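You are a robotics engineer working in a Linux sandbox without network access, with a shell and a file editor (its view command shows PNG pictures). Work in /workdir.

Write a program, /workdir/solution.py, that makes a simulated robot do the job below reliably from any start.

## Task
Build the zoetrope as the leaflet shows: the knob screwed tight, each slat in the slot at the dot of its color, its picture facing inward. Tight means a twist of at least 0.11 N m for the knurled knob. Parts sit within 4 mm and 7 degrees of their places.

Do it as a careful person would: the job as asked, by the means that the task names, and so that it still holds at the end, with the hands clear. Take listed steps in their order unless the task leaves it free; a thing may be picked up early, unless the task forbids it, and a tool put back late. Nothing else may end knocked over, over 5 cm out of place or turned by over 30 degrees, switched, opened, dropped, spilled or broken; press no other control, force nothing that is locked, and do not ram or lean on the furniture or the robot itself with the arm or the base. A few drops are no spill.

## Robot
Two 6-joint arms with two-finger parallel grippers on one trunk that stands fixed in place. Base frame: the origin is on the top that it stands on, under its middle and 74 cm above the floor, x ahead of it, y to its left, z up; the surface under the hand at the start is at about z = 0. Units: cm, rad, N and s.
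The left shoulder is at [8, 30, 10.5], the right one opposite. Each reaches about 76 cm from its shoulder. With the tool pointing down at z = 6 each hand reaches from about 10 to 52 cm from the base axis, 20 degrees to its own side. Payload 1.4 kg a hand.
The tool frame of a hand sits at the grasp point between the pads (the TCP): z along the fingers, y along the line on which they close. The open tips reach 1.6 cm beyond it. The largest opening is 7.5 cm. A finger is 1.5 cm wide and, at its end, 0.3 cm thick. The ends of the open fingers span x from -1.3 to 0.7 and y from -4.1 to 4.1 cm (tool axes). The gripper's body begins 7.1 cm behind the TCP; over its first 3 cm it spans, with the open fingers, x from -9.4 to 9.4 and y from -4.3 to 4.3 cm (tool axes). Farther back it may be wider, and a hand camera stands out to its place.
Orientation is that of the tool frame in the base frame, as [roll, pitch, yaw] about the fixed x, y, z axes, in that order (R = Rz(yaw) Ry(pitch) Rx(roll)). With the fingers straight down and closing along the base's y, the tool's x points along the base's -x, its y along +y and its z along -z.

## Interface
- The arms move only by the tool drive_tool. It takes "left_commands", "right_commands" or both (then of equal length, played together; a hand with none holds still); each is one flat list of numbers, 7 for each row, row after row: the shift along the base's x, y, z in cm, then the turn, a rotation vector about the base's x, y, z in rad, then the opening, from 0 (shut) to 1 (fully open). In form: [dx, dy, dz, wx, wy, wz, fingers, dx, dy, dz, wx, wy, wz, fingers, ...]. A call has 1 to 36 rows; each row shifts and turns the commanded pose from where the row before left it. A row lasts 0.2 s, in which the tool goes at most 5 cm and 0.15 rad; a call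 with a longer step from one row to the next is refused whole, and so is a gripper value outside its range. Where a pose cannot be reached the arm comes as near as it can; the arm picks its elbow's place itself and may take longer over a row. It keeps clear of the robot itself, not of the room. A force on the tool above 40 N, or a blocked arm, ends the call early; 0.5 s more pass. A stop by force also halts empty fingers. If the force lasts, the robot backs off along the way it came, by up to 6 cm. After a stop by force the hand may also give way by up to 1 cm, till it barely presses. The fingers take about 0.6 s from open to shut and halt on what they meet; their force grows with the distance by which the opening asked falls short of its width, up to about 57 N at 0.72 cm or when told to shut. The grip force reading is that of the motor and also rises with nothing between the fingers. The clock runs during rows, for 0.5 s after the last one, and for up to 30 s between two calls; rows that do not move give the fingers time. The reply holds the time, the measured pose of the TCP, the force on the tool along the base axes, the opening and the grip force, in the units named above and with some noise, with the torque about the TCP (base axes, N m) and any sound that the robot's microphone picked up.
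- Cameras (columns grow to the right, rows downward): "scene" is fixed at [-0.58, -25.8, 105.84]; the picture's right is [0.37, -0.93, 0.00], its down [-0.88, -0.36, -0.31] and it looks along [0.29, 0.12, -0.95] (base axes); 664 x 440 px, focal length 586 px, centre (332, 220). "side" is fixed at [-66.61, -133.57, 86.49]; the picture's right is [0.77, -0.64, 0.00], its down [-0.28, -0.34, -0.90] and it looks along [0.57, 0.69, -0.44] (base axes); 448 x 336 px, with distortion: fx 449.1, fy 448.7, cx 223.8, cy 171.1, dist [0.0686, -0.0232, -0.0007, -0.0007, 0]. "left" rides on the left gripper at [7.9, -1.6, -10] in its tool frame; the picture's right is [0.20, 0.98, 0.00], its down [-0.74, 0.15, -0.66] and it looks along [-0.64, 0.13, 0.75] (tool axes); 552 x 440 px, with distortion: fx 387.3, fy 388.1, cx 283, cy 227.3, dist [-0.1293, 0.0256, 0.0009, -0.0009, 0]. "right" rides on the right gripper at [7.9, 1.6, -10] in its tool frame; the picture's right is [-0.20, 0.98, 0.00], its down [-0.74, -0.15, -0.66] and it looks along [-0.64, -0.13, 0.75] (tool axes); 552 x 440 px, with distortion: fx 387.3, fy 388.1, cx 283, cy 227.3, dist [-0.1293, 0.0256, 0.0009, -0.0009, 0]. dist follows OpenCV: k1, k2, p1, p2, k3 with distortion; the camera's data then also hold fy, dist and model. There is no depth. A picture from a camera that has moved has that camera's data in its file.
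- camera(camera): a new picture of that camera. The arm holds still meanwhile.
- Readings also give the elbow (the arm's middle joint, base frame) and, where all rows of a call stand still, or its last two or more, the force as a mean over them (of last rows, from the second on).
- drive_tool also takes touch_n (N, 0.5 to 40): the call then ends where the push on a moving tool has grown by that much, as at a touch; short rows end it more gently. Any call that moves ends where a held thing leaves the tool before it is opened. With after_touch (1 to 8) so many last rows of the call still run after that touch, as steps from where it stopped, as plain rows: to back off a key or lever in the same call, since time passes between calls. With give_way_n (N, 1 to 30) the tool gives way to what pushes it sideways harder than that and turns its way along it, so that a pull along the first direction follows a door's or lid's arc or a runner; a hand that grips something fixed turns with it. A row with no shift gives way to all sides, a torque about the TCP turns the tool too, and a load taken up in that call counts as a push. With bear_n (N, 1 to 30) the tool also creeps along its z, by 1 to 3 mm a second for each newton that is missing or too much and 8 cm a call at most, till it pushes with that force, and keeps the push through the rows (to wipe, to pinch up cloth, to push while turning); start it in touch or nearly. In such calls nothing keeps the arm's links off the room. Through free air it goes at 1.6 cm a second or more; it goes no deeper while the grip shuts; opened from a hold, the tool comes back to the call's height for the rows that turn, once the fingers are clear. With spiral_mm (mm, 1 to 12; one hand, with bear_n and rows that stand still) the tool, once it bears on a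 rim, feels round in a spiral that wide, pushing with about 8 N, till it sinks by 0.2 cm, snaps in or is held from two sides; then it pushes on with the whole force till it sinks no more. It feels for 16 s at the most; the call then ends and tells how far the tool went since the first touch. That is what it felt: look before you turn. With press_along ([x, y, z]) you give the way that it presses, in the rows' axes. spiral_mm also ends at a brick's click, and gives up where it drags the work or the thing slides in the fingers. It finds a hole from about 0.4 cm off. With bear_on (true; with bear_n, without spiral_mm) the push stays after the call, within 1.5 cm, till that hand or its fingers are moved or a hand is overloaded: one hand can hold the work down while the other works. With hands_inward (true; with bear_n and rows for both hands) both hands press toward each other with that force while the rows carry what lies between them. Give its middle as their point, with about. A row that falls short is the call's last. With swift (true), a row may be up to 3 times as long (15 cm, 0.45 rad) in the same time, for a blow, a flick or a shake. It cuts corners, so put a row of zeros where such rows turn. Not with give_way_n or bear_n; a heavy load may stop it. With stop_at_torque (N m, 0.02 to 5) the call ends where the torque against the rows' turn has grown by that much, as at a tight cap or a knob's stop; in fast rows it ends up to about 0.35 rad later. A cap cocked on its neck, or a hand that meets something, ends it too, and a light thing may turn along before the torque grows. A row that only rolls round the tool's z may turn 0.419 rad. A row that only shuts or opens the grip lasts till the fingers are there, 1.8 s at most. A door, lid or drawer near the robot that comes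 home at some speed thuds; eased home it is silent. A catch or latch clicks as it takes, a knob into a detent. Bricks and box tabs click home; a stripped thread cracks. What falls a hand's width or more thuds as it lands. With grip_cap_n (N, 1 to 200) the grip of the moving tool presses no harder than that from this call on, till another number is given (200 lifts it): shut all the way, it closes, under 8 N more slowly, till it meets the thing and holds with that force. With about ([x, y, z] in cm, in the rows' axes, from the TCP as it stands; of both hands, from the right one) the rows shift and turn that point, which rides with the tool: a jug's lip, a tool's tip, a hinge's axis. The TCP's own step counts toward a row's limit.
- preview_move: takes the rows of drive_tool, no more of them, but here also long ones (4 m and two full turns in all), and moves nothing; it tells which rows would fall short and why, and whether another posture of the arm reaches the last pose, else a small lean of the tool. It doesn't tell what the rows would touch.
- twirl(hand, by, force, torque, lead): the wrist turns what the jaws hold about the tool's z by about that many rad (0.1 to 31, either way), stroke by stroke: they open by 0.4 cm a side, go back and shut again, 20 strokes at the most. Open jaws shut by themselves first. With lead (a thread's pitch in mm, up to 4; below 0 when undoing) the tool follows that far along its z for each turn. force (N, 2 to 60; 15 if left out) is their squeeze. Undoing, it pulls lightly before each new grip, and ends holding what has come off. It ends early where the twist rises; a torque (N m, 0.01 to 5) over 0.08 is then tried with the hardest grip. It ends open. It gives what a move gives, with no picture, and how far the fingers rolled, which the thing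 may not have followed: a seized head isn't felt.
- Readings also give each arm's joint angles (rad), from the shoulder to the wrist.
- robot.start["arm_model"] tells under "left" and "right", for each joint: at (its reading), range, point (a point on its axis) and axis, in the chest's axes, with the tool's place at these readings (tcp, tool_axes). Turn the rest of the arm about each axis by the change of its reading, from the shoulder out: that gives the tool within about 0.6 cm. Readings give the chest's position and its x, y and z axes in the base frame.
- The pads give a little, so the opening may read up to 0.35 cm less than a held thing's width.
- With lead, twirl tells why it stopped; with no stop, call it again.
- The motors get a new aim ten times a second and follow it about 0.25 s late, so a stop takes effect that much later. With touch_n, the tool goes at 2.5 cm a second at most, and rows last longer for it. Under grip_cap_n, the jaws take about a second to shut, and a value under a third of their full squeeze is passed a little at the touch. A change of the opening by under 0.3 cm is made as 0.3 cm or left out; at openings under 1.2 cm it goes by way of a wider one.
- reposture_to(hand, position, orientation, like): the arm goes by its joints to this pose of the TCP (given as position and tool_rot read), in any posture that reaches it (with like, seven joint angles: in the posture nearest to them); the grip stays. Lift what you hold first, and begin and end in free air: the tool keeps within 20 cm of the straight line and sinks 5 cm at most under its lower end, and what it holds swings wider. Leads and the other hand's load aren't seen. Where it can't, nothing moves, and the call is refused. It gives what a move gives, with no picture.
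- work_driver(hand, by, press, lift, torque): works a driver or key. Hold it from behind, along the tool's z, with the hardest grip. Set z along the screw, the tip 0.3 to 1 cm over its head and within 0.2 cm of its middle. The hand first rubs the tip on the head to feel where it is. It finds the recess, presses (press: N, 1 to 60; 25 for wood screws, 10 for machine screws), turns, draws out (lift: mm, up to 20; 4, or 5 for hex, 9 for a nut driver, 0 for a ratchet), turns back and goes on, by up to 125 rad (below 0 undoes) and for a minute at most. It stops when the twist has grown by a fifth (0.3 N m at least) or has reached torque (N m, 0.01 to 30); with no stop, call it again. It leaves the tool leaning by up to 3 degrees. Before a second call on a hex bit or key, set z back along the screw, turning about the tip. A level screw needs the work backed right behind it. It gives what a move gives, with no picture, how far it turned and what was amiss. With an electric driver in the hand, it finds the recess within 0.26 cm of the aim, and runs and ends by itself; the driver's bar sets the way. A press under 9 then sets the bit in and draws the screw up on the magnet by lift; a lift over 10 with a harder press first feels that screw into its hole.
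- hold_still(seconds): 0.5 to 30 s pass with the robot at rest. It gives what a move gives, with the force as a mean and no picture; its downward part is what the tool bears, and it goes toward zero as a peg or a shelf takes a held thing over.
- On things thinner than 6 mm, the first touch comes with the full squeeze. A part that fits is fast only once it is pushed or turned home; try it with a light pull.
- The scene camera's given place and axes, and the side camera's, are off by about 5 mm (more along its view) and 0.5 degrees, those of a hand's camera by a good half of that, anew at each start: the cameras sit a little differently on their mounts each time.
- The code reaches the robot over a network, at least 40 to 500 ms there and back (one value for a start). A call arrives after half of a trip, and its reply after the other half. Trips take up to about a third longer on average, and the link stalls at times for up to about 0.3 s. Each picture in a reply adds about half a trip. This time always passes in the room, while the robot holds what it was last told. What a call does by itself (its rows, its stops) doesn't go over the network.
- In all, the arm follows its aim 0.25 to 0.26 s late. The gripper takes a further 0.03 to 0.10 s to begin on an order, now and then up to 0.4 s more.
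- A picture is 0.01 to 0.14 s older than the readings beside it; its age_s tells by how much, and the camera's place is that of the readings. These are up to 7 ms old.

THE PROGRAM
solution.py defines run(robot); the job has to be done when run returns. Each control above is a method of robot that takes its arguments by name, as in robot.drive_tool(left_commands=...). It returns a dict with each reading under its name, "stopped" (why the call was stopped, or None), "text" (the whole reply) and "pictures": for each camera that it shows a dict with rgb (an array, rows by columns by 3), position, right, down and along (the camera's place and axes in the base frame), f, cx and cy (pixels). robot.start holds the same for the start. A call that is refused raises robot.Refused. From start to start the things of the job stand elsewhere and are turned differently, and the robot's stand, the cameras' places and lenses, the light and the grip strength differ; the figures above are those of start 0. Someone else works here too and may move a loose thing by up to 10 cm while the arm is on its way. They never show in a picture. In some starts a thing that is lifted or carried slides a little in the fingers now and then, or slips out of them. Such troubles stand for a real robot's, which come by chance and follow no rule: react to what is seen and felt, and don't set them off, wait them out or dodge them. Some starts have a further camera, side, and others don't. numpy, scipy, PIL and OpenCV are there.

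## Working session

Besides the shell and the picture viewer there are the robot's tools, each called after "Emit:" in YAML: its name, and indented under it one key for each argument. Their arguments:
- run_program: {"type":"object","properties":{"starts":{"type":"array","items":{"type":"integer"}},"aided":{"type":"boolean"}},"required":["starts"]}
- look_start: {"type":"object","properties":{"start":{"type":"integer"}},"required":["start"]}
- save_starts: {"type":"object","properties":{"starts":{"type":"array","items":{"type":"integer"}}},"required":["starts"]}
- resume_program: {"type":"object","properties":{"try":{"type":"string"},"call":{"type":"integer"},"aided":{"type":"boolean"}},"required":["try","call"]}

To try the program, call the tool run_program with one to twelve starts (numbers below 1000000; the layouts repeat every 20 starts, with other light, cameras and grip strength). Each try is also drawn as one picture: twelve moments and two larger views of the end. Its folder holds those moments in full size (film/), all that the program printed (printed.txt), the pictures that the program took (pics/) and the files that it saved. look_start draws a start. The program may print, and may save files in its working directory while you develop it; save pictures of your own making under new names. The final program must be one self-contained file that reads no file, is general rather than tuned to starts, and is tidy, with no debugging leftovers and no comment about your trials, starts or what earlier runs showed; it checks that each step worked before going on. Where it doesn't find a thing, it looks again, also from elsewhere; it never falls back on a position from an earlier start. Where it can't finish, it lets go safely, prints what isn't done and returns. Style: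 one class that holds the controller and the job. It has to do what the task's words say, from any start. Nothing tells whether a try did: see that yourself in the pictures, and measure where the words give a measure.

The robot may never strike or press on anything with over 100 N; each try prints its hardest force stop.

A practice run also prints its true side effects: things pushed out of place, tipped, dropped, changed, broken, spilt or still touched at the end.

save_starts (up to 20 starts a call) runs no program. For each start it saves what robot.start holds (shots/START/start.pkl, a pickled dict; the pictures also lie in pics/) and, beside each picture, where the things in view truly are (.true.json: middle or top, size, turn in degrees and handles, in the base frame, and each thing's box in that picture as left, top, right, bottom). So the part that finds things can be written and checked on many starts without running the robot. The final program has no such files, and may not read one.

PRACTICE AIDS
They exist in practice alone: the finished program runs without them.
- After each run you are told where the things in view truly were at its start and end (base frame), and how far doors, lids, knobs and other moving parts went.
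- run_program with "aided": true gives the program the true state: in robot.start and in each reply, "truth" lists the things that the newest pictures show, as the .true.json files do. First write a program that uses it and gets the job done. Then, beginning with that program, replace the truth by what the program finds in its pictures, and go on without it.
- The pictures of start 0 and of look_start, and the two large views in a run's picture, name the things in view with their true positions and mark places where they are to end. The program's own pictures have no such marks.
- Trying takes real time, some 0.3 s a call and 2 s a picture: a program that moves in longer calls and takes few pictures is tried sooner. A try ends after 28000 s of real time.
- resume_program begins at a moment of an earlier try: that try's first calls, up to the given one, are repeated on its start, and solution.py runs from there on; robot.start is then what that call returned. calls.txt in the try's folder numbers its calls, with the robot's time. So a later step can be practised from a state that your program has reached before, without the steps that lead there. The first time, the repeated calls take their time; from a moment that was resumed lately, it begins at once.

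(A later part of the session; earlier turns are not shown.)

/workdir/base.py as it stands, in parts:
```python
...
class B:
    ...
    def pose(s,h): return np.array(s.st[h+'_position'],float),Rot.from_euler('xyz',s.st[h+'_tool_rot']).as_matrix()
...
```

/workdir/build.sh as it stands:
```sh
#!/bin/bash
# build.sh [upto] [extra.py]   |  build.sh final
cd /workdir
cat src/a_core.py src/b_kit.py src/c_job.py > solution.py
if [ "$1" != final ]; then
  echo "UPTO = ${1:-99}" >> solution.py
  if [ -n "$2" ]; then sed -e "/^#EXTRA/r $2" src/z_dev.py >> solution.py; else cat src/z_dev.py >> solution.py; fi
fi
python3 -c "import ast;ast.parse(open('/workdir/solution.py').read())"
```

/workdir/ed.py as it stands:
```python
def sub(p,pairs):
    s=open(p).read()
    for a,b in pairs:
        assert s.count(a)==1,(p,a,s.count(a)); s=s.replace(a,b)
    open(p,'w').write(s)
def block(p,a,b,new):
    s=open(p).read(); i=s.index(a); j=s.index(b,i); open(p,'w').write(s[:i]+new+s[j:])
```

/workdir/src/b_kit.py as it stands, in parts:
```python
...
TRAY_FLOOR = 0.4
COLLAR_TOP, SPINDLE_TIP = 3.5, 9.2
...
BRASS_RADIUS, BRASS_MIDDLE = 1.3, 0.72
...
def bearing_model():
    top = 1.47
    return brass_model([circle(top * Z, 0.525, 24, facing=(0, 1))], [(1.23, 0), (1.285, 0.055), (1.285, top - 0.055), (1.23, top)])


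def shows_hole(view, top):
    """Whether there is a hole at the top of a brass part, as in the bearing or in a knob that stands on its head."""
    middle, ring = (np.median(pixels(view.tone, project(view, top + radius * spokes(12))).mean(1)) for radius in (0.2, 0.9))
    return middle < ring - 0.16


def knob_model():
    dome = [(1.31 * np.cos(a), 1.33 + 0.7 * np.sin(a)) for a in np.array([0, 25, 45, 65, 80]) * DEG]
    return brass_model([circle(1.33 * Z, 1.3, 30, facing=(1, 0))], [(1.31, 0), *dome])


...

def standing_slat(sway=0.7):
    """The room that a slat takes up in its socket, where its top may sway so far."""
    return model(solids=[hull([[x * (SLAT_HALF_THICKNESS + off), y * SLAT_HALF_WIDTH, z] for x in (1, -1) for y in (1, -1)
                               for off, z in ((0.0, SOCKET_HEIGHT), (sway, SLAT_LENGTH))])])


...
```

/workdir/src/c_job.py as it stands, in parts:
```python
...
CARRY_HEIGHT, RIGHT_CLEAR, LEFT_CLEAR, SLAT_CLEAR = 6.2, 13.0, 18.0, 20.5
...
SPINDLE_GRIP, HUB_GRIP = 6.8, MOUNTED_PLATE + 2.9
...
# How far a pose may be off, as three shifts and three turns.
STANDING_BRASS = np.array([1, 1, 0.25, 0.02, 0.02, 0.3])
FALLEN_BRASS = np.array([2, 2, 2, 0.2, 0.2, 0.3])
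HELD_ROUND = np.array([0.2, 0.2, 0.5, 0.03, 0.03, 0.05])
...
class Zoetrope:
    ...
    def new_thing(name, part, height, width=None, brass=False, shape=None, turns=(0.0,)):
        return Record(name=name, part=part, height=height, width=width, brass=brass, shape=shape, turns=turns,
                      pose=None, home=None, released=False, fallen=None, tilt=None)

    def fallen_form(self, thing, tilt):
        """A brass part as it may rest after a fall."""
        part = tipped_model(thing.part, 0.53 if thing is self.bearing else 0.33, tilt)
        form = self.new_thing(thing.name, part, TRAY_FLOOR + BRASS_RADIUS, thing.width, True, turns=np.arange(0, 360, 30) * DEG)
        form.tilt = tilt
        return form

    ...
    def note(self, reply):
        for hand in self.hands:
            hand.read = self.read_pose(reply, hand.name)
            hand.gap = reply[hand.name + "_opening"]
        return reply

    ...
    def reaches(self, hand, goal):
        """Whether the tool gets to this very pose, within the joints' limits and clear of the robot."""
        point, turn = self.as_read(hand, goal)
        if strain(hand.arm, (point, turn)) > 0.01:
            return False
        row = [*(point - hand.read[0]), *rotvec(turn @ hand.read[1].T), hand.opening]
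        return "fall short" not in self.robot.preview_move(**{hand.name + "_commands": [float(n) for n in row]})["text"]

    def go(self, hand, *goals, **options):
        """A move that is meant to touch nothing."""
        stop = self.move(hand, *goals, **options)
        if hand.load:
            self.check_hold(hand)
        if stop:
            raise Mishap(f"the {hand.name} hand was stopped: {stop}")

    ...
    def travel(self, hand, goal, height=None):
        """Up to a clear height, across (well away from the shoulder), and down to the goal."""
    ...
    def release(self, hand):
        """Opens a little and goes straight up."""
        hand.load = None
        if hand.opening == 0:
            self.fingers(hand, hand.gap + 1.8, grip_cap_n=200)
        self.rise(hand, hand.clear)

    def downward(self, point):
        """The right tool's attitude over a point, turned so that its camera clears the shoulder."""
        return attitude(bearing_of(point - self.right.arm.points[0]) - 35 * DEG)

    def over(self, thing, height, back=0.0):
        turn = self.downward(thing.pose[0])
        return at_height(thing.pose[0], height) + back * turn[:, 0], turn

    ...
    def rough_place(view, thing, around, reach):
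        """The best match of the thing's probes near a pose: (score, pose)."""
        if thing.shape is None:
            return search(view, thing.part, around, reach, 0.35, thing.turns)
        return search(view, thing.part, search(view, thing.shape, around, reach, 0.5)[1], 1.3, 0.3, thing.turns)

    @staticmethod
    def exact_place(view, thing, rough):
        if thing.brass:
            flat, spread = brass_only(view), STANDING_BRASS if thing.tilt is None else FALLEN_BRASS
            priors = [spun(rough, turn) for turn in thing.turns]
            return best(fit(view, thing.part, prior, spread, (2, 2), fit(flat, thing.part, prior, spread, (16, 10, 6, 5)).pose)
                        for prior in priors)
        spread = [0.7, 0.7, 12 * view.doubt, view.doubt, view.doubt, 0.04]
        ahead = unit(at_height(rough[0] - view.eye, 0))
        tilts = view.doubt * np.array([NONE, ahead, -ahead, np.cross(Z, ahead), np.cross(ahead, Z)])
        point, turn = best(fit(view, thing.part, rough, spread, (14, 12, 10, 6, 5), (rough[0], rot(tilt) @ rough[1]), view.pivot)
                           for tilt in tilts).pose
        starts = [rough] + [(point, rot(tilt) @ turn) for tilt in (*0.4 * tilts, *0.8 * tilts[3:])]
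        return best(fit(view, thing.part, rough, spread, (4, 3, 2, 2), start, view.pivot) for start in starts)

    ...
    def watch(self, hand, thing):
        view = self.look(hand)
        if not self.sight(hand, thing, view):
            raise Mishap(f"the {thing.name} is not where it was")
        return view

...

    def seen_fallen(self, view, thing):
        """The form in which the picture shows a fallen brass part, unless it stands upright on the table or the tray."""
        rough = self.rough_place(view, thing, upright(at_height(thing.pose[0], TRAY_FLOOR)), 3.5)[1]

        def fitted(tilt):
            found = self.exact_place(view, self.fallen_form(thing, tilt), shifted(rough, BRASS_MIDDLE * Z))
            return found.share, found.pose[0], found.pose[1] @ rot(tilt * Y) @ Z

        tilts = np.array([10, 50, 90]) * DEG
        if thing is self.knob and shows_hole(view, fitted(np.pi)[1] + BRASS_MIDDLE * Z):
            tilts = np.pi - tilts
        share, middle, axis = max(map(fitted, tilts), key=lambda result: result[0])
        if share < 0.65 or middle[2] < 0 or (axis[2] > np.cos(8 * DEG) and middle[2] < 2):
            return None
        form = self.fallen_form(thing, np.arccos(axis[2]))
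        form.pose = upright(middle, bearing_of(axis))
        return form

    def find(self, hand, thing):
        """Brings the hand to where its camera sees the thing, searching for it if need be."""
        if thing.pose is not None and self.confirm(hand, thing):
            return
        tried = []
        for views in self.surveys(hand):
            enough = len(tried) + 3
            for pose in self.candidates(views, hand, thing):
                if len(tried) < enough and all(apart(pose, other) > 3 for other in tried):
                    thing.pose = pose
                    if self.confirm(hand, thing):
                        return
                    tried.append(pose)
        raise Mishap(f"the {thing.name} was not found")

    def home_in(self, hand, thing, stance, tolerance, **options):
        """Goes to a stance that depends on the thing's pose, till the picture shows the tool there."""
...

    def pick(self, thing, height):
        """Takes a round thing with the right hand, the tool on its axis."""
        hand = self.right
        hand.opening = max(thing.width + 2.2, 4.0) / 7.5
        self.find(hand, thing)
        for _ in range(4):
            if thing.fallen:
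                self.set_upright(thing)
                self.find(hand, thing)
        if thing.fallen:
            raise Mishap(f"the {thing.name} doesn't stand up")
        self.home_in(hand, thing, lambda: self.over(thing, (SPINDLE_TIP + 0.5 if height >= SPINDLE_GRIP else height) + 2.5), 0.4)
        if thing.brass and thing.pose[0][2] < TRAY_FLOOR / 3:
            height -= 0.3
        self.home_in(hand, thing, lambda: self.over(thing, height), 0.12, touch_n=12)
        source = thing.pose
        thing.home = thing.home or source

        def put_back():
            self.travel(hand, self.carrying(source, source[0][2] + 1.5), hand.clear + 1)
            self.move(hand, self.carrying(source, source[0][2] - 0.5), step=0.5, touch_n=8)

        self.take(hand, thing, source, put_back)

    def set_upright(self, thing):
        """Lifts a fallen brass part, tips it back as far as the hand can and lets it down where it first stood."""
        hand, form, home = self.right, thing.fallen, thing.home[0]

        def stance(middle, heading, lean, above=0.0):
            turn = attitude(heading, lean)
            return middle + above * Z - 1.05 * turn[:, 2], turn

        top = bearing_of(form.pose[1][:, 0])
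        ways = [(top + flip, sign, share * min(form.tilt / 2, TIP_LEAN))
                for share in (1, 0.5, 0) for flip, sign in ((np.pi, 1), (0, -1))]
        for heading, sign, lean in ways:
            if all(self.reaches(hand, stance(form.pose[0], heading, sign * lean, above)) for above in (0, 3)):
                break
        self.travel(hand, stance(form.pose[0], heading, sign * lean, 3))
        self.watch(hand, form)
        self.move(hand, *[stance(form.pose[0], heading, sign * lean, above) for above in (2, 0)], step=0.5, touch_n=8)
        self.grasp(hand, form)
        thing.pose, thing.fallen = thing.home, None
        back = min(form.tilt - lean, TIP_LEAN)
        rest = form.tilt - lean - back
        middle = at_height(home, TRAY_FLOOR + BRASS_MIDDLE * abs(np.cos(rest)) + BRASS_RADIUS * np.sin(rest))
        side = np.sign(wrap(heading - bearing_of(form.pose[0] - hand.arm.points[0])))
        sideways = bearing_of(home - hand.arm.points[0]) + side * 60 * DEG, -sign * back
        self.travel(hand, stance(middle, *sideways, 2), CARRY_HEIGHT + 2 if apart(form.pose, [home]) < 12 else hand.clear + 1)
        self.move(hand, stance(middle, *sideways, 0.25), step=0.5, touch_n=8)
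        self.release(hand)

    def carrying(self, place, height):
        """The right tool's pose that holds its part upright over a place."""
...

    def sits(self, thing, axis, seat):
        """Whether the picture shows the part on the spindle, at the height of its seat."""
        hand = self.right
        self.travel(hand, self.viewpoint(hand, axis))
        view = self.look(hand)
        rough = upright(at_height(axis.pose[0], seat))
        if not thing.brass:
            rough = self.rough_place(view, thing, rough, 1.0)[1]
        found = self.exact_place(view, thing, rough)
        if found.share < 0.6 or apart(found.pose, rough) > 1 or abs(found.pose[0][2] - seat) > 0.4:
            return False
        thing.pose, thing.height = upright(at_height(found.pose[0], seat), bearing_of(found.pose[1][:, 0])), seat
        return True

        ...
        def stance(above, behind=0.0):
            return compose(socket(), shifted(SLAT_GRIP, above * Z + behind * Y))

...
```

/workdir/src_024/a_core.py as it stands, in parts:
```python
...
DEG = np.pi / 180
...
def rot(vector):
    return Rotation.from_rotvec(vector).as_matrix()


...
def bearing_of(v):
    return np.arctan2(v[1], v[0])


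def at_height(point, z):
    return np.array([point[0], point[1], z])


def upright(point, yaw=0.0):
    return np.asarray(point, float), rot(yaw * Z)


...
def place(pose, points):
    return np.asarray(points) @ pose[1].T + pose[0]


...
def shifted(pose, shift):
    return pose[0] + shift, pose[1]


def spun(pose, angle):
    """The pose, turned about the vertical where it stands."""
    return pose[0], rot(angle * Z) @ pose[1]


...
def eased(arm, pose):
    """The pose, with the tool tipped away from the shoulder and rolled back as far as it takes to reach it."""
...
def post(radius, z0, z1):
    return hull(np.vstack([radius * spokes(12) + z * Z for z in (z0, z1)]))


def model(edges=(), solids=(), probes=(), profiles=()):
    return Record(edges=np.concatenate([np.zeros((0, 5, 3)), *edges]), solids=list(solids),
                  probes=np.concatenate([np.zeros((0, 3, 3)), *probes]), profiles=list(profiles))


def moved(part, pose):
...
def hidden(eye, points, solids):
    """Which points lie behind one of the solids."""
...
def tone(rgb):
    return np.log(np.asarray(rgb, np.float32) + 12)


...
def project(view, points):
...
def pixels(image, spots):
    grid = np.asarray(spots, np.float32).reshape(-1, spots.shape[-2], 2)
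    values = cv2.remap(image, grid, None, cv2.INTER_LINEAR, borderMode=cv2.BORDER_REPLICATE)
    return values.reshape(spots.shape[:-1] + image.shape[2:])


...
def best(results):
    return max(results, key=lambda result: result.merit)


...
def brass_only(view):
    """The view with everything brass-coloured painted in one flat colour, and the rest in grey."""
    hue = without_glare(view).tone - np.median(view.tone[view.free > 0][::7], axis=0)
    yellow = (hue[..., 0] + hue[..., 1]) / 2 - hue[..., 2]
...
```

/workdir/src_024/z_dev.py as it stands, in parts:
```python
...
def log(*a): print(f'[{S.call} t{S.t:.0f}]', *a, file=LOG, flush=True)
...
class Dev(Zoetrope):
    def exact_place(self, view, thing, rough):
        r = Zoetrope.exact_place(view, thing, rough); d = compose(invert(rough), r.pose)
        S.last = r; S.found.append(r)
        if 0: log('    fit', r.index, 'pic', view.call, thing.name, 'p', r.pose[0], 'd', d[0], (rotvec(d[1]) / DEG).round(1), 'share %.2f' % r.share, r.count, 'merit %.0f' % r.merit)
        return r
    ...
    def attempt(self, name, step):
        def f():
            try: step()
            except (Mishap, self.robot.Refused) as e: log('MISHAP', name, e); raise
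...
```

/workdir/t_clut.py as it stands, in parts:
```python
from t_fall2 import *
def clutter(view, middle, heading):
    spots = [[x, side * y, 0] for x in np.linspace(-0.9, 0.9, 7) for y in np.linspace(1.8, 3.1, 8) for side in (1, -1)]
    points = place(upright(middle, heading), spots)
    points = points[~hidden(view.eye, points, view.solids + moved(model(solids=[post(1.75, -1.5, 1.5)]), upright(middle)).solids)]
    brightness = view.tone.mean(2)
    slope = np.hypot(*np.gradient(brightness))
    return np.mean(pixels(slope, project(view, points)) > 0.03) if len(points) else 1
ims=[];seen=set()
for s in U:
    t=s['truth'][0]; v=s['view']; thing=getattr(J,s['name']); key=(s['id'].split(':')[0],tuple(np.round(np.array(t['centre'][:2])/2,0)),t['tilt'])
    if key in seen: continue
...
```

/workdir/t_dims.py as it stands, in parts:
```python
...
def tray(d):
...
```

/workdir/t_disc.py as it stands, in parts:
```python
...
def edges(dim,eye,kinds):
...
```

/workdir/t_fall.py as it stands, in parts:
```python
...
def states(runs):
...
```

```bash
cd /workdir && python3 - <<'E'
from ed import *
sub('src/b_kit.py',[('''def standing_slat(sway''','''def clutter(view, middle, heading):
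    """The share of the fingers' room beside a brass part in which the picture shows edges."""
    room = [[x, side * y, 0] for x in np.linspace(-0.9, 0.9, 7) for y in np.linspace(1.8, 3.1, 8) for side in (1, -1)]
    points = place(upright(middle, heading), room)
    points = points[~hidden(view.eye, points, view.solids + moved(model(solids=[post(1.75, -1.5, 1.5)]), upright(middle)).solids)]
    slope = np.hypot(*np.gradient(view.tone.mean(2)))
    return np.mean(pixels(slope, project(view, points)) > 0.03) if len(points) else 1.0


def standing_slat(sway''')])
sub('src/c_job.py',[
("FALLEN_BRASS = np.array([2, 2, 2, 0.2, 0.2, 0.3])","FALLEN_BRASS = np.array([2, 2, 1.5, 0.2, 0.2, 0.3])"),
("STANDING_BRASS = ","RESTING_BRASS = "),
('''            hand.gap = reply[hand.name + "_opening"]''','''            hand.gap, hand.angles = reply[hand.name + "_opening"], reply[hand.name + "_joint angles"]'''),
('''    def downward(self, point):''','''    def unjam(self, hand):
        """Lifts, by its joints, a hand that has been pushed past one of their limits."""
        point, turn = eased(hand.arm, (at_height(hand.read[0], max(hand.clear, hand.read[0][2])), hand.read[1]))
        self.note(self.robot.reposture_to(hand=hand.name, position=point.tolist(), like=list(hand.angles),
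                                          orientation=Rotation.from_matrix(turn).as_euler("xyz").tolist()))

    def downward(self, point):'''),
('''    def exact_place(view, thing, rough):
        if thing.brass:
            flat, spread = brass_only(view), STANDING_BRASS if thing.tilt is None else FALLEN_BRASS
''','''    def exact_place(view, thing, rough, spread=RESTING_BRASS):
        if thing.brass:
            flat = brass_only(view)
'''),
('''            self.release(hand)

    def attempt''','''            if not self.attempt("letting go", lambda: self.release(hand)):
                self.unjam(hand)

    def attempt'''),
('''        self.home_in(hand, thing, lambda: self.over(thing, (SPINDLE_TIP + 0.5 if height >= SPINDLE_GRIP else height) + 2.5), 0.4)
        if thing.brass and thing.pose[0][2] < TRAY_FLOOR / 3:
            height -= 0.3
        self.home_in(hand, thing, lambda: self.over(thing, height), 0.12, touch_n=12)
''','''        roll, cramped = self.finger_room(thing, height) if thing.brass else (0.0, False)
        above = (SPINDLE_TIP + 0.5 if height >= SPINDLE_GRIP else height) + 2.5
        self.home_in(hand, thing, lambda: spun(self.over(thing, above), roll), 0.4, **self.care(thing))
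        if thing.brass and thing.pose[0][2] < TRAY_FLOOR / 3:
            height -= 0.3
        elif cramped:
            height += 0.5
        self.home_in(hand, thing, lambda: spun(self.over(thing, height), roll), 0.12, touch_n=12)
'''),
('''    def pick(self, thing, height):''','''    def finger_room(self, thing, height):
        """The roll that gives the right fingers room beside a brass part, and whether it is cramped even so."""
        hand = self.right
        view = self.watch(hand, thing)
        heading = bearing_of(-self.downward(thing.pose[0])[:, 0])
        costs = {roll: clutter(view, thing.pose[0] + BRASS_MIDDLE * Z, heading + roll) for roll in np.arange(-7, 11) * 10 * DEG}
        if costs[0] > 0.12:
            for roll in sorted(costs, key=lambda roll: costs[roll] + 0.02 * abs(roll)):
                if all(self.reaches(hand, spun(self.over(thing, z), roll)) for z in (height, CARRY_HEIGHT)):
                    return roll, costs[roll] > 0.2
        return 0.0, costs[0] > 0.2

    @staticmethod
    def care(thing):
        """The options for an approach: by touch if the thing has fallen, for it may lie close to another."""
        return {"touch_n": 15} if thing.released else {}

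    def pick(self, thing, height):'''),
('''        self.travel(hand, stance(form.pose[0], heading, sign * lean, 3))
''','''        self.travel(hand, stance(form.pose[0], heading, sign * lean, 8))
        self.go(hand, stance(form.pose[0], heading, sign * lean, 3), **self.care(thing))
'''),
("for above in (0, 3)):","for above in (0, 8)):"),
])
block('src/c_job.py','    def seen_fallen','    def find(','''    def seen_fallen(self, view, thing):
        """The form in which the picture shows a fallen brass part, unless it stands upright on the table or the tray."""
        rough = self.rough_place(view, thing, upright(at_height(thing.pose[0], TRAY_FLOOR)), 3.5)[1]

        def fitted(tilt):
            found = self.exact_place(view, self.fallen_form(thing, tilt), shifted(rough, BRASS_MIDDLE * Z), FALLEN_BRASS)
            return Record(**vars(found), middle=found.pose[0], axis=found.pose[1] @ rot(tilt * Y) @ Z)

        tilts = np.array([10, 50, 90]) * DEG
        on_head = thing is self.knob and shows_hole(view, fitted(np.pi).middle + BRASS_MIDDLE * Z)
        found = best(map(fitted, np.pi - tilts if on_head else tilts))
        tilt = np.arccos(found.axis[2])
        if found.share < 0.65 or found.middle[2] < 0 or (tilt < 8 * DEG and found.middle[2] < 2):
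            return None
        if not on_head and found.merit < 1.55 * self.exact_place(view, thing, rough).merit:
            return None
        form = self.fallen_form(thing, tilt)
        form.pose = upright(found.middle, bearing_of(found.axis))
        return form

''')
sub('src/z_dev.py',[("def exact_place(self, view, thing, rough):\n        r = Zoetrope.exact_place(view, thing, rough)","def exact_place(self, view, thing, rough, *a):\n        r = Zoetrope.exact_place(view, thing, rough, *a)"),
("    def sits(self","    def finger_room(self, thing, height):\n        r = super().finger_room(thing, height); log('  ROOM', thing.name, round(r[0] / DEG), r[1]); return r\n    def sits(self"),
("        def f():\n            try: step()","        def f():\n            try: return step()")])
E
cat > t_fall3.py <<'E'
from t_fall import *
from multiprocessing import Pool
S=states(sys.argv[1:]); seen=set(); U=[]
for s in S:
    t=s['truth'][0]; key=(s['id'].split(':')[0],tuple(np.round(t['centre'][:2],0)),t['tilt'],tuple(s['pose'][0][:2].round()))
    if key in seen: continue
    seen.add(key); U.append(s)
J=Zoetrope.__new__(Zoetrope)
J.bearing=J.new_thing("bearing", bearing_model(), TRAY_FLOOR, 2.55, brass=True); J.knob=J.new_thing("knob", knob_model(), TRAY_FLOOR, 2.55, brass=True)
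def one(i):
    s=U[i]; t=s['truth'][0]; v=s['view']; thing=getattr(J,s['name']); thing.pose=s['pose']
    f=J.seen_fallen(v,thing); near=np.linalg.norm(np.array(t['centre'][:2])-s['pose'][0][:2])<3.5
    tt=t['tilt'] if s['name']=='knob' else min(t['tilt'],180-t['tilt'])
    if f is None and (not near or tt<5): return None
    return f"{s['id']:14s}{s['name'][0]} near {near} t{t['tilt']:3d} {t['centre']} | {f and (f.pose[0], round(f.tilt/DEG), round(bearing_of(f.pose[1][:,0])/DEG))}"
if __name__=='__main__':
    with Pool(2) as p: print(len(U)); print('\n'.join(x for x in p.map(one,range(len(U))) if x))
E
python3 t_fall3.py 025
```

```text
63
025_43:75     b near True t 22 [24.5, -33.2, 1.5] | (array([ 24.69, -33.18,   1.39]), 22, -83)
025_43:132    b near True t 24 [24.4, -33.1, 1.5] | (array([ 24.54, -33.05,   1.43]), 24, -83)
025_43:219    b near True t 20 [24.4, -33.3, 1.5] | (array([ 24.49, -33.28,   1.43]), 21, -83)
025_43:249    b near True t180 [25.4, -38.8, 3.2] | (array([ 25.55, -38.8 ,   3.07]), 1, 44)
025_43:286    b near False t  0 [22.4, -23.2, 0.7] | (array([ 25.25, -37.93,   1.07]), 17, 77)
025_43:415    k near True t180 [21.3, -22.1, 1.1] | (array([ 21.31, -21.95,   1.34]), 177, 15)
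025_43:453    k near True t 88 [25.2, -39.5, 1.6] | (array([ 25.27, -39.22,   1.53]), 89, -85)
025_65:420    k near True t 90 [17.0, -34.3, 1.2] | (array([ 17.19, -34.5 ,   1.  ]), 90, -15)
025_65:436    k near True t 88 [16.1, -33.7, 1.2] | (array([ 16.32, -33.77,   1.18]), 79, -12)
025_65:472    k near True t 88 [15.3, -31.8, 1.2] | (array([ 15.39, -32.04,   0.98]), 99, 12)
```

```bash
cd /workdir && python3 - <<'E'
from ed import *
block('src/c_job.py','        tilt = np.arccos(found.axis[2])','        form = self.fallen_form(thing, tilt)\n        form.pose','''        axis = found.axis * (np.sign(found.axis[2]) if thing is self.bearing else 1)
        tilt = np.arccos(axis[2])
        if found.share < 0.65 or found.middle[2] < 0 or (tilt < 8 * DEG and found.middle[2] < 2):
            return None
        if not on_head and found.merit < 1.55 * self.exact_place(view, thing, rough).merit:
            return None
        if thing is self.bearing and tilt < 40 * DEG and not shows_hole(view, found.middle + BRASS_MIDDLE * axis):
            return None
''')
sub('src/c_job.py',[("bearing_of(found.axis))","bearing_of(axis))")])
E
python3 t_fall3.py 025; ./build.sh 6 x_drop.py
cat > dl.sh <<'E'
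#!/bin/bash
for d in runs/$1*; do echo "## $d"; grep -E "DROP|STATE|MISHAP|ROOM.* (-?[1-9][0-9]*|True)|Traceback" $d/log.txt | sed 's/the right hand was stopped: //; s/the force on the tool//; s/array//; s/mounting the//; s/(right hand)//' | grep -v "slipped out" | cut -c1-${W:-115} | uniq -f3 | head -${N:-45}; done
E
chmod +x dl.sh
```

```text
63
025_43:75     b near True t 22 [24.5, -33.2, 1.5] | (array([ 24.69, -33.18,   1.39]), 22, -83)
025_43:132    b near True t 24 [24.4, -33.1, 1.5] | (array([ 24.54, -33.05,   1.43]), 24, -83)
025_43:219    b near True t 20 [24.4, -33.3, 1.5] | (array([ 24.49, -33.28,   1.43]), 21, -83)
025_43:249    b near True t180 [25.4, -38.8, 3.2] | (array([ 25.55, -38.8 ,   3.07]), 1, 44)
025_43:415    k near True t180 [21.3, -22.1, 1.1] | (array([ 21.31, -21.95,   1.34]), 177, 15)
025_43:453    k near True t 88 [25.2, -39.5, 1.6] | (array([ 25.27, -39.22,   1.53]), 89, -85)
025_65:420    k near True t 90 [17.0, -34.3, 1.2] | (array([ 17.19, -34.5 ,   1.  ]), 90, -15)
025_65:436    k near True t 88 [16.1, -33.7, 1.2] | (array([ 16.32, -33.77,   1.18]), 79, -12)
025_65:472    k near True t 88 [15.3, -31.8, 1.2] | (array([ 15.39, -32.04,   0.98]), 99, 12)
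```

Emit:
run_program:
  starts: [1004,43,65,150]
  aided: true

```text
start 1004: the program ran to its end; ended at 631 s after 416 calls; force stops 0; side effects: none; picture: runs/028_start1004/film.png
truly, at the start (base frame, cm): zoetrope foot middle [23.9, -9.3, 4.6], turned 8.0 degrees; brass bearing middle [20.0, -35.6, 1.1], turned 79.0 degrees; slotted disc middle [32.2, -43.2, 1.9], turned -101.0 degrees; red slat middle [25.1, 15.3, 5.4], turned -90.0 degrees; orange slat middle [38.3, 22.3, 5.4], turned -90.0 degrees; yellow slat middle [18.5, 22.3, 5.4], turned -90.0 degrees; green slat middle [31.7, 15.3, 5.4], turned -90.0 degrees; teal slat middle [18.5, 8.3, 5.4], turned -90.0 degrees; blue slat middle [38.3, 8.3, 5.4], turned -90.0 degrees; purple slat middle [25.1, 8.3, 5.4], turned -90.0 degrees; pink slat middle [18.5, 15.3, 5.4], turned -90.0 degrees; brown slat middle [31.7, 22.3, 5.4], turned -90.0 degrees; white slat middle [25.1, 22.3, 5.4], turned -90.0 degrees; knurled knob middle [18.0, -45.4, 1.5], turned 79.0 degrees; green audio plug middle [39.1, 33.4, 1.1], turned 90.0 degrees; green audio plug middle [34.1, 31.0, 1.1], turned 90.0 degrees
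truly, at the end (base frame, cm): zoetrope foot middle [20.5, -7.4, 4.6], turned 7.0 degrees; brass bearing middle [25.6, -28.1, 1.6], turned -31.0 degrees; slotted disc middle [35.7, -19.3, 3.2], turned -72.0 degrees; red slat middle [25.1, 15.3, 5.4], turned -90.0 degrees; orange slat middle [38.3, 22.3, 5.4], turned -90.0 degrees; yellow slat middle [18.5, 22.3, 5.4], turned -90.0 degrees; green slat middle [31.7, 15.3, 5.4], turned -90.0 degrees; teal slat middle [18.5, 8.3, 5.4], turned -90.0 degrees; blue slat middle [38.3, 8.3, 5.4], turned -90.0 degrees; purple slat middle [25.1, 8.3, 5.4], turned -90.0 degrees; pink slat middle [18.5, 15.3, 5.4], turned -90.0 degrees; brown slat middle [31.7, 22.3, 5.4], turned -90.0 degrees; white slat middle [25.1, 22.3, 5.4], turned -90.0 degrees; knurled knob middle [23.9, -25.9, 2.4], turned 108.0 degrees; yellow audio plug middle [34.1, 44.2, 1.1], turned 90.0 degrees; yellow audio lead middle [26.1, 45.6, 0.6]
mounting the bearing: the bearing slipped out of the right hand
mounting the bearing: the bearing slipped out of the right hand
mounting the bearing: the bearing slipped out of the right hand
mounting the bearing: the bearing slipped out of the right hand
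mounting the bearing: the bearing slipped out of the right hand
mounting the bearing: the right hand was stopped: stopped in row 2 (right hand): the force on the tool changed by as much as was asked; the commanded pose now lies on the row's line, as far along as the tool got
mounting the bearing: the bearing doesn't go onto the spindle
mounting the bearing: the right hand was stopped: stopped in row 2 (right hand): the force on the tool changed by as much as was asked; the commanded pose now lies on the row's line, as far along as the tool got
mounting the bearing: the right hand was stopped: stopped in row 2 (right hand): the force on the tool changed by as much as was asked; the commanded pose now lies on the row's line, as far along as the tool got
mounting the bearing: the bearing was not found
mounting the bearing: the right hand was stopped: stopped in row 1 (right hand): the force on the tool changed by as much as was asked; the commanded pose now lies on the row's line, as far along as the tool got
mounting the bearing: the right hand was stopped: stopped in row 2 (right hand): the force on the tool changed by as much as was asked; the commanded pose now lies on the row's line, as far along as the tool got
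mounting the bearing: the right hand was stopped: stopped in row 2 (right hand): the force on the tool changed by as much as was asked; the commanded pose now lies on the row's line, as far along as the tool got
mounting the bearing: the right hand was stopped: stopped in row 2 (right hand): the force on the tool changed by as much as was asked; the commanded pose now lies on the row's line, as far along as the tool got
Not done: mounting the bearing, mounting the disc, mounting the knob

start 43: the program ran to its end; ended at 440 s after 345 calls; force stops 0; side effects: none; picture: runs/028_start43/film.png
truly, at the start (base frame, cm): zoetrope foot middle [33.1, -17.5, 4.6], turned 143.0 degrees; brass bearing middle [25.4, -39.0, 1.1], turned 95.0 degrees; slotted disc middle [39.3, -42.7, 1.9], turned -85.0 degrees; red slat middle [32.1, 9.9, 5.4], turned -88.0 degrees; orange slat middle [45.0, 17.4, 5.4], turned -88.0 degrees; yellow slat middle [25.3, 16.6, 5.4], turned -88.0 degrees; green slat middle [38.7, 10.2, 5.4], turned -88.0 degrees; teal slat middle [25.8, 2.6, 5.4], turned -88.0 degrees; blue slat middle [45.6, 3.4, 5.4], turned -88.0 degrees; purple slat middle [32.4, 2.9, 5.4], turned -88.0 degrees; pink slat middle [25.5, 9.6, 5.4], turned -88.0 degrees; brown slat middle [38.4, 17.2, 5.4], turned -88.0 degrees; white slat middle [31.9, 16.9, 5.4], turned -88.0 degrees; knurled knob middle [26.3, -48.9, 1.5], turned 95.0 degrees; red audio plug middle [39.1, 30.4, 1.1], turned 90.0 degrees; green audio plug middle [39.1, 26.0, 1.1], turned 90.0 degrees
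truly, at the end (base frame, cm): zoetrope foot middle [20.3, -11.9, 4.6], turned 143.0 degrees; brass bearing middle [20.3, -11.9, 4.2], turned -136.0 degrees; slotted disc middle [20.3, -11.9, 6.4], turned -10.0 degrees; red slat middle [32.1, 9.9, 5.4], turned -88.0 degrees; orange slat middle [45.0, 17.4, 5.4], turned -88.0 degrees; yellow slat middle [25.3, 16.6, 5.4], turned -88.0 degrees; green slat middle [38.7, 10.2, 5.4], turned -88.0 degrees; teal slat middle [25.8, 2.6, 5.4], turned -88.0 degrees; blue slat middle [45.6, 3.4, 5.4], turned -88.0 degrees; purple slat middle [32.4, 2.9, 5.4], turned -88.0 degrees; pink slat middle [25.5, 9.6, 5.4], turned -88.0 degrees; brown slat middle [38.4, 17.2, 5.4], turned -88.0 degrees; white slat middle [31.9, 16.9, 5.4], turned -88.0 degrees; knurled knob middle [20.3, -11.9, 9.7], turned -130.0 degrees; yellow audio lead middle [31.1, 40.6, 0.6]; zoetrope tray middle [35.3, -43.1, 0.6], turned -85.0 degrees
mounting the bearing: the bearing slipped out of the right hand
mounting the bearing: the right hand was stopped: stopped in row 1 (right hand): the force on the tool changed by as much as was asked; the commanded pose now lies on the row's line, as far along as the tool got
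mounting the bearing: the bearing slipped out of the right hand
mounting the bearing: the bearing slipped out of the right hand
mounting the bearing: the right hand was stopped: stopped in row 6 (right hand): the held thing left the tool; the commanded pose is now the measured one
mounting the bearing: the bearing slipped out of the right hand
mounting the knob: the knob slipped out of the right hand
mounting the knob: the knob slipped out of the right hand
mounting the knob: the knob slipped out of the right hand
The zoetrope is built.

start 65: the program ran to its end; ended at 387 s after 298 calls; force stops 0; side effects: none; picture: runs/028_start65/film.png
truly, at the start (base frame, cm): zoetrope foot middle [29.1, -18.7, 4.6], turned -124.0 degrees; brass bearing middle [26.0, -42.5, 1.1], turned 84.0 degrees; slotted disc middle [38.9, -48.9, 1.9], turned -96.0 degrees; red slat middle [28.3, 9.9, 5.4], turned -88.0 degrees; orange slat middle [41.4, 17.3, 5.4], turned -88.0 degrees; yellow slat middle [21.6, 16.7, 5.4], turned -88.0 degrees; green slat middle [34.9, 10.1, 5.4], turned -88.0 degrees; teal slat middle [21.9, 2.7, 5.4], turned -88.0 degrees; blue slat middle [41.7, 3.3, 5.4], turned -88.0 degrees; purple slat middle [28.5, 2.9, 5.4], turned -88.0 degrees; pink slat middle [21.8, 9.7, 5.4], turned -88.0 degrees; brown slat middle [34.8, 17.1, 5.4], turned -88.0 degrees; white slat middle [28.2, 16.9, 5.4], turned -88.0 degrees; knurled knob middle [24.9, -52.4, 1.5], turned 84.0 degrees; red audio plug middle [39.1, 30.4, 1.1], turned 90.0 degrees; green audio plug middle [39.1, 26.0, 1.1], turned 90.0 degrees
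truly, at the end (base frame, cm): zoetrope foot middle [20.1, -11.7, 4.6], turned -125.0 degrees; brass bearing middle [21.7, -19.3, 0.7], turned 117.0 degrees; slotted disc middle [38.9, -48.9, 1.9], turned -96.0 degrees; red slat middle [28.3, 9.9, 5.4], turned -88.0 degrees; orange slat middle [41.4, 17.3, 5.4], turned -88.0 degrees; yellow slat middle [21.6, 16.7, 5.4], turned -88.0 degrees; green slat middle [34.9, 10.1, 5.4], turned -88.0 degrees; teal slat middle [21.9, 2.7, 5.4], turned -88.0 degrees; blue slat middle [41.7, 3.3, 5.4], turned -88.0 degrees; purple slat middle [28.5, 2.9, 5.4], turned -88.0 degrees; pink slat middle [21.8, 9.7, 5.4], turned -88.0 degrees; brown slat middle [34.8, 17.1, 5.4], turned -88.0 degrees; white slat middle [28.2, 16.9, 5.4], turned -88.0 degrees; knurled knob middle [24.9, -52.4, 1.5], turned 84.0 degrees; yellow audio lead middle [31.1, 40.6, 0.6]; zoetrope tray middle [34.9, -48.5, 0.6], turned -96.0 degrees
mounting the bearing: the bearing slipped out of the right hand
mounting the bearing: the bearing slipped out of the right hand
mounting the bearing: the bearing slipped out of the right hand
mounting the bearing: the bearing slipped out of the right hand
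mounting the bearing: the right hand was stopped: stopped in row 2 (right hand): the force on the tool changed by as much as was asked; the commanded pose now lies on the row's line, as far along as the tool got
mounting the bearing: the right hand was stopped: stopped in row 2 (right hand): the force on the tool changed by as much as was asked; the commanded pose now lies on the row's line, as far along as the tool got
mounting the bearing: the right hand was stopped: stopped in row 2 (right hand): the force on the tool changed by as much as was asked; the commanded pose now lies on the row's line, as far along as the tool got
mounting the bearing: the right hand was stopped: stopped in row 2 (right hand): the force on the tool changed by as much as was asked; the commanded pose now lies on the row's line, as far along as the tool got
mounting the bearing: the right hand was stopped: stopped in row 2 (right hand): the force on the tool changed by as much as was asked; the commanded pose now lies on the row's line, as far along as the tool got
mounting the bearing: the right hand was stopped: stopped in row 2 (right hand): the force on the tool changed by as much as was asked; the commanded pose now lies on the row's line, as far along as the tool got
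mounting the bearing: the right hand was stopped: stopped in row 2 (right hand): the force on the tool changed by as much as was asked; the commanded pose now lies on the row's line, as far along as the tool got
mounting the bearing: the right hand was stopped: stopped in row 2 (right hand): the force on the tool changed by as much as was asked; the commanded pose now lies on the row's line, as far along as the tool got
mounting the bearing: the right hand was stopped: stopped in row 2 (right hand): the force on the tool changed by as much as was asked; the commanded pose now lies on the row's line, as far along as the tool got
mounting the bearing: the right hand was stopped: stopped in row 2 (right hand): the force on the tool changed by as much as was asked; the commanded pose now lies on the row's line, as far along as the tool got
Not done: mounting the bearing, mounting the disc, mounting the knob

start 150: the program ran to its end; ended at 885 s after 573 calls; force stops 0; side effects: none; picture: runs/028_start150/film.png
truly, at the start (base frame, cm): zoetrope foot middle [30.4, -7.9, 4.6], turned 37.0 degrees; brass bearing middle [25.0, -34.5, 1.1], turned 90.0 degrees; slotted disc middle [38.5, -39.5, 1.9], turned -90.0 degrees; red slat middle [32.0, 19.2, 5.4], turned -89.0 degrees; orange slat middle [45.1, 26.4, 5.4], turned -89.0 degrees; yellow slat middle [25.3, 26.1, 5.4], turned -89.0 degrees; green slat middle [38.6, 19.3, 5.4], turned -89.0 degrees; teal slat middle [25.6, 12.1, 5.4], turned -89.0 degrees; blue slat middle [45.4, 12.4, 5.4], turned -89.0 degrees; purple slat middle [32.2, 12.2, 5.4], turned -89.0 degrees; pink slat middle [25.4, 19.1, 5.4], turned -89.0 degrees; brown slat middle [38.3, 26.3, 5.4], turned -89.0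 degrees; white slat middle [31.9, 26.2, 5.4], turned -89.0 degrees; knurled knob middle [25.0, -44.5, 1.5], turned 90.0 degrees; green audio plug middle [39.1, 36.0, 1.1], turned 90.0 degrees; green audio plug middle [44.1, 38.4, 1.1], turned 90.0 degrees
truly, at the end (base frame, cm): zoetrope foot middle [20.2, -7.9, 4.6], turned 37.0 degrees; brass bearing middle [20.2, -7.9, 4.2], turned -127.0 degrees; slotted disc middle [20.2, -7.9, 6.4], turned -12.0 degrees; red slat middle [32.1, 19.2, 5.4], turned -89.0 degrees; orange slat middle [45.1, 26.4, 5.4], turned -89.0 degrees; yellow slat middle [25.3, 26.1, 5.4], turned -89.0 degrees; green slat middle [38.6, 19.3, 5.4], turned -89.0 degrees; teal slat middle [25.6, 12.1, 5.4], turned -89.0 degrees; blue slat middle [45.4, 12.4, 5.4], turned -89.0 degrees; purple slat middle [32.2, 12.2, 5.4], turned -89.0 degrees; pink slat middle [25.5, 19.1, 5.4], turned -89.0 degrees; brown slat middle [38.7, 26.3, 5.4], turned -89.0 degrees; white slat middle [31.9, 26.2, 5.4], turned -89.0 degrees; knurled knob middle [22.1, -17.8, 1.1], turned 146.0 degrees; blue audio lead middle [31.1, 46.2, 0.6]; red audio lead middle [31.1, 41.8, 0.6]
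mounting the bearing: the bearing slipped out of the right hand
mounting the bearing: the bearing slipped out of the right hand
mounting the bearing: the bearing slipped out of the right hand
mounting the bearing: the right hand was stopped: stopped in row 6 (right hand): the held thing left the tool; the commanded pose is now the measured one
mounting the bearing: the bearing is not where it was
mounting the bearing: the bearing is not where it was
mounting the bearing: the bearing is not where it was
mounting the bearing: the bearing slipped out of the right hand
mounting the bearing: the bearing is not where it was
mounting the bearing: the bearing is not where it was
mounting the bearing: the right hand was stopped: stopped in row 2 (right hand): the force on the tool changed by as much as was asked; the commanded pose now lies on the row's line, as far along as the tool got
mounting the knob: the knob slipped out of the right hand
mounting the knob: the knob slipped out of the right hand
mounting the knob: the knob slipped out of the right hand
mounting the knob: the knob is not where it was
mounting the knob: the knob is not where it was
mounting the knob: the knob is not where it was
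mounting the knob: the knob is not where it was
mounting the knob: the knob is not where it was
mounting the knob: the knob is not where it was
mounting the knob: the knob is not where it was
mounting the knob: the knob is not where it was
mounting the knob: the knob is not where it was
mounting the knob: the knob is not where it was
mounting the knob: the knob is not where it was
Not done: mounting the knob
```

```bash
cd /workdir && N=26 ./dl.sh 028
```

```text
## runs/028_start1004
[77 t110] DROP bearing at [ 23.99 -30.52   6.2 ] d 4.9
[90 t130] STATE 90 bearing None [([23.1, -32.0, 1.1], 87.0, 0)]
[93 t130]   ROOM bearing -40 False
[105 t147] DROP bearing at [ 23.02 -31.97   4.28] d 4.8
[118 t167] STATE 118 bearing None [([23.1, -32.1, 1.1], 87.0, 0)]
[121 t167]   ROOM bearing -30 False
[131 t183] DROP bearing at [ 22.51 -28.4    6.2 ] d 7.5
[144 t203] STATE 144 bearing (([ 22.72, -30.39,   1.44]), 18, -103) [([22.7, -30.5, 1.5], 105.0, 19)]
[157 t230] STATE 157 bearing None [([19.7, -35.7, 1.1], 66.0, 0)]
[169 t249] DROP bearing at [ 20.23 -11.74  14.  ] d 23.1
[181 t269] STATE 181 bearing None [([21.4, -26.4, 0.7], 138.0, 0)]
[185 t274] STATE 185 bearing None [([21.4, -26.4, 0.7], 138.0, 0)]
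[190 t282] STATE 190 bearing None [([21.4, -26.4, 0.7], 138.0, 0)]
[193 t282]   ROOM bearing -70 False
[214 t314] STATE 214 bearing None [([25.6, -27.9, 0.7], -15.0, 180)]
[217 t314]   ROOM bearing 40 False
[220 t323] MISHAP  bearing stopped in row 2 :  changed by as much as was asked; the commanded pose now lies on the 
[231 t341] STATE 231 bearing None [([25.6, -27.9, 0.7], -15.0, 180)]
[234 t341]   ROOM bearing 30 False
[260 t395] MISHAP  bearing the bearing doesn't go onto the spindle
[278 t425] STATE 278 bearing None [([25.6, -28.1, 1.6], -31.0, 171)]
[282 t434] MISHAP  bearing stopped in row 2 :  changed by as much as was asked; the commanded pose now lies on the 
[293 t448] STATE 293 bearing None [([25.6, -28.1, 1.6], -31.0, 171)]
[301 t461] MISHAP  bearing stopped in row 2 :  changed by as much as was asked; the commanded pose now lies on the 
[312 t475] STATE 312 bearing None [([25.6, -28.1, 1.6], -31.0, 171)]
[316 t478] STATE 316 bearing None [([25.6, -28.1, 1.6], -31.0, 171)]
## runs/028_start150
[61 t96] DROP bearing at [ 23.72 -28.33   6.2 ] d 6.2
[74 t116] STATE 74 bearing None [([24.2, -29.6, 1.1], 106.0, 0)]
[78 t121] STATE 78 bearing None [([24.2, -29.6, 1.1], 106.0, 0)]
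[81 t121]   ROOM bearing -50 False
[91 t137] DROP bearing at [ 24.13 -30.13   4.24] d 4.8
[104 t158] STATE 104 bearing None [([24.2, -29.6, 1.1], 106.0, 0)]
[107 t158]   ROOM bearing -50 False
[117 t175] DROP bearing at [ 23.61 -27.92   6.2 ] d 6.9
[130 t195] STATE 130 bearing (([ 23.47, -29.56,   1.43]), 21, -83) [([23.8, -28.6, 1.5], 129.0, 23)]
[138 t212] MISHAP  bearing stopped in row 6 : the held thing left the tool; the commanded pose is now the measured 
[150 t234] STATE 150 bearing (([ 21.24, -38.58,   1.22]), 88, -2) [([24.1, -28.5, 1.5], 137.0, 24)]
[156 t243] MISHAP  bearing the bearing is not where it was
[167 t262] STATE 167 bearing (([ 21.17, -38.26,   1.7 ]), 87, -2) [([24.1, -28.5, 1.5], 137.0, 24)]
[173 t270] MISHAP  bearing the bearing is not where it was
[184 t288] STATE 184 bearing (([ 21.21, -38.63,   1.06]), 87, -2) [([24.1, -28.5, 1.5], 137.0, 24)]
[190 t296] MISHAP  bearing the bearing is not where it was
[201 t315] STATE 201 bearing None [([24.1, -28.5, 1.5], 137.0, 24)]
[205 t320] STATE 205 bearing (([ 23.81, -29.4 ,   1.49]), 23, -86) [([24.1, -28.5, 1.5], 137.0, 24)]
[218 t349] STATE 218 bearing None [([25.0, -34.9, 1.1], 84.0, 0)]
[228 t368] DROP bearing at [20.52 -9.42 14.  ] d 25.6
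[240 t389] STATE 240 bearing (([ 21.16, -38.78,   1.35]), 88, -2) [([22.6, -15.5, 0.7], 154.0, 0)]
[246 t397] MISHAP  bearing the bearing is not where it was
[257 t416] STATE 257 bearing (([ 21.19, -38.66,   1.51]), 88, -2) [([22.6, -15.5, 0.7], 154.0, 0)]
[263 t425] MISHAP  bearing the bearing is not where it was
[274 t443] STATE 274 bearing None [([22.6, -15.5, 0.7], 154.0, 0)]
[278 t448] STATE 278 bearing None [([22.6, -15.5, 0.7], 154.0, 0)]
## runs/028_start43
[55 t76] DROP bearing at [ 23.96 -31.39   6.2 ] d 7.4
[68 t93] STATE 68 bearing None [([24.5, -34.3, 1.1], 109.0, 0)]
[72 t101] MISHAP  bearing stopped in row 1 :  changed by as much as was asked; the commanded pose now lies on the r
[83 t115] STATE 83 bearing None [([24.5, -34.3, 1.1], 109.0, 0)]
[86 t115]   ROOM bearing -20 False
[94 t128] DROP bearing at [ 24.25 -32.67   6.2 ] d 5.8
[107 t145] STATE 107 bearing None [([24.6, -34.0, 1.1], 112.0, 0)]
[110 t145]   ROOM bearing -30 False
[120 t159] DROP bearing at [ 24.1  -31.67   6.3 ] d 6.9
[133 t176] STATE 133 bearing (([ 24.34, -33.16,   1.48]), 22, -86) [([24.2, -33.2, 1.5], 128.0, 22)]
[141 t192] MISHAP  bearing stopped in row 6 : the held thing left the tool; the commanded pose is now the measured 
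[153 t212] STATE 153 bearing None [([25.7, -33.6, 1.1], 119.0, 0)]
[157 t215] STATE 157 bearing None [([25.7, -33.6, 1.1], 119.0, 0)]
[159 t218] STATE 159 bearing None [([25.7, -33.6, 1.1], 119.0, 0)]
[162 t218]   ROOM bearing -40 False
[171 t234] DROP bearing at [ 23.16 -23.31  14.  ] d 15.8
[185 t252] STATE 185 bearing None [([23.7, -24.8, 0.7], -175.0, 0)]
[189 t256] STATE 189 bearing None [([23.7, -24.8, 0.7], -175.0, 0)]
[260 t333] DROP knob at [ 25.46 -44.4    6.31] d 4.6
[273 t349] STATE 273 knob None [([25.7, -47.3, 1.5], 98.0, 0)]
[282 t363] DROP knob at [ 23.77 -34.09   6.33] d 13.9
[293 t377] STATE 293 knob None [([24.0, -36.5, 1.5], 125.0, 0)]
[297 t381] STATE 297 knob None [([24.0, -36.5, 1.5], 125.0, 0)]
[311 t399] DROP knob at [ 21.17 -17.64  14.  ] d 31.2
[321 t410] STATE 321 knob None [([20.9, -26.2, 1.1], -166.0, 0)]
[325 t414] STATE 325 knob None [([20.9, -26.2, 1.1], -166.0, 0)]
## runs/028_start65
[59 t73] DROP bearing at [ 24.52 -34.96   6.2 ] d 6.1
[72 t90] STATE 72 bearing None [([25.1, -37.1, 1.1], 96.0, 0)]
[76 t93] STATE 76 bearing None [([25.1, -37.1, 1.1], 96.0, 0)]
[78 t96] STATE 78 bearing None [([25.1, -37.1, 1.1], 96.0, 0)]
[81 t96]   ROOM bearing -40 True
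[89 t106] DROP bearing at [ 25.28 -37.33   4.47] d 5.2
[102 t123] STATE 102 bearing None [([25.1, -37.1, 1.1], 96.0, 0)]
[105 t123]   ROOM bearing 40 True
[113 t134] DROP bearing at [ 24.85 -35.13   6.26] d 7.4
[126 t151] STATE 126 bearing None [([25.2, -37.1, 1.1], 95.0, 0)]
[129 t151]   ROOM bearing 30 True
[138 t165] DROP bearing at [ 21.15 -17.44  14.  ] d 23.9
[150 t182] STATE 150 bearing None [([21.7, -19.3, 0.7], 117.0, 0)]
[154 t186] STATE 154 bearing None [([21.7, -19.3, 0.7], 117.0, 0)]
[156 t190] STATE 156 bearing None [([21.7, -19.3, 0.7], 117.0, 0)]
[160 t197] MISHAP  bearing stopped in row 2 :  changed by as much as was asked; the commanded pose now lies on the 
[171 t210] STATE 171 bearing None [([21.7, -19.3, 0.7], 117.0, 0)]
[175 t217] MISHAP  bearing stopped in row 2 :  changed by as much as was asked; the commanded pose now lies on the 
[186 t231] STATE 186 bearing None [([21.7, -19.3, 0.7], 117.0, 0)]
[190 t237] MISHAP  bearing stopped in row 2 :  changed by as much as was asked; the commanded pose now lies on the 
[201 t251] STATE 201 bearing None [([21.7, -19.3, 0.7], 117.0, 0)]
[205 t258] MISHAP  bearing stopped in row 2 :  changed by as much as was asked; the commanded pose now lies on the 
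[216 t272] STATE 216 bearing None [([21.7, -19.3, 0.7], 117.0, 0)]
[220 t278] MISHAP  bearing stopped in row 2 :  changed by as much as was asked; the commanded pose now lies on the 
[231 t292] STATE 231 bearing None [([21.7, -19.3, 0.7], 117.0, 0)]
[235 t299] MISHAP  bearing stopped in row 2 :  changed by as much as was asked; the commanded pose now lies on the 
```

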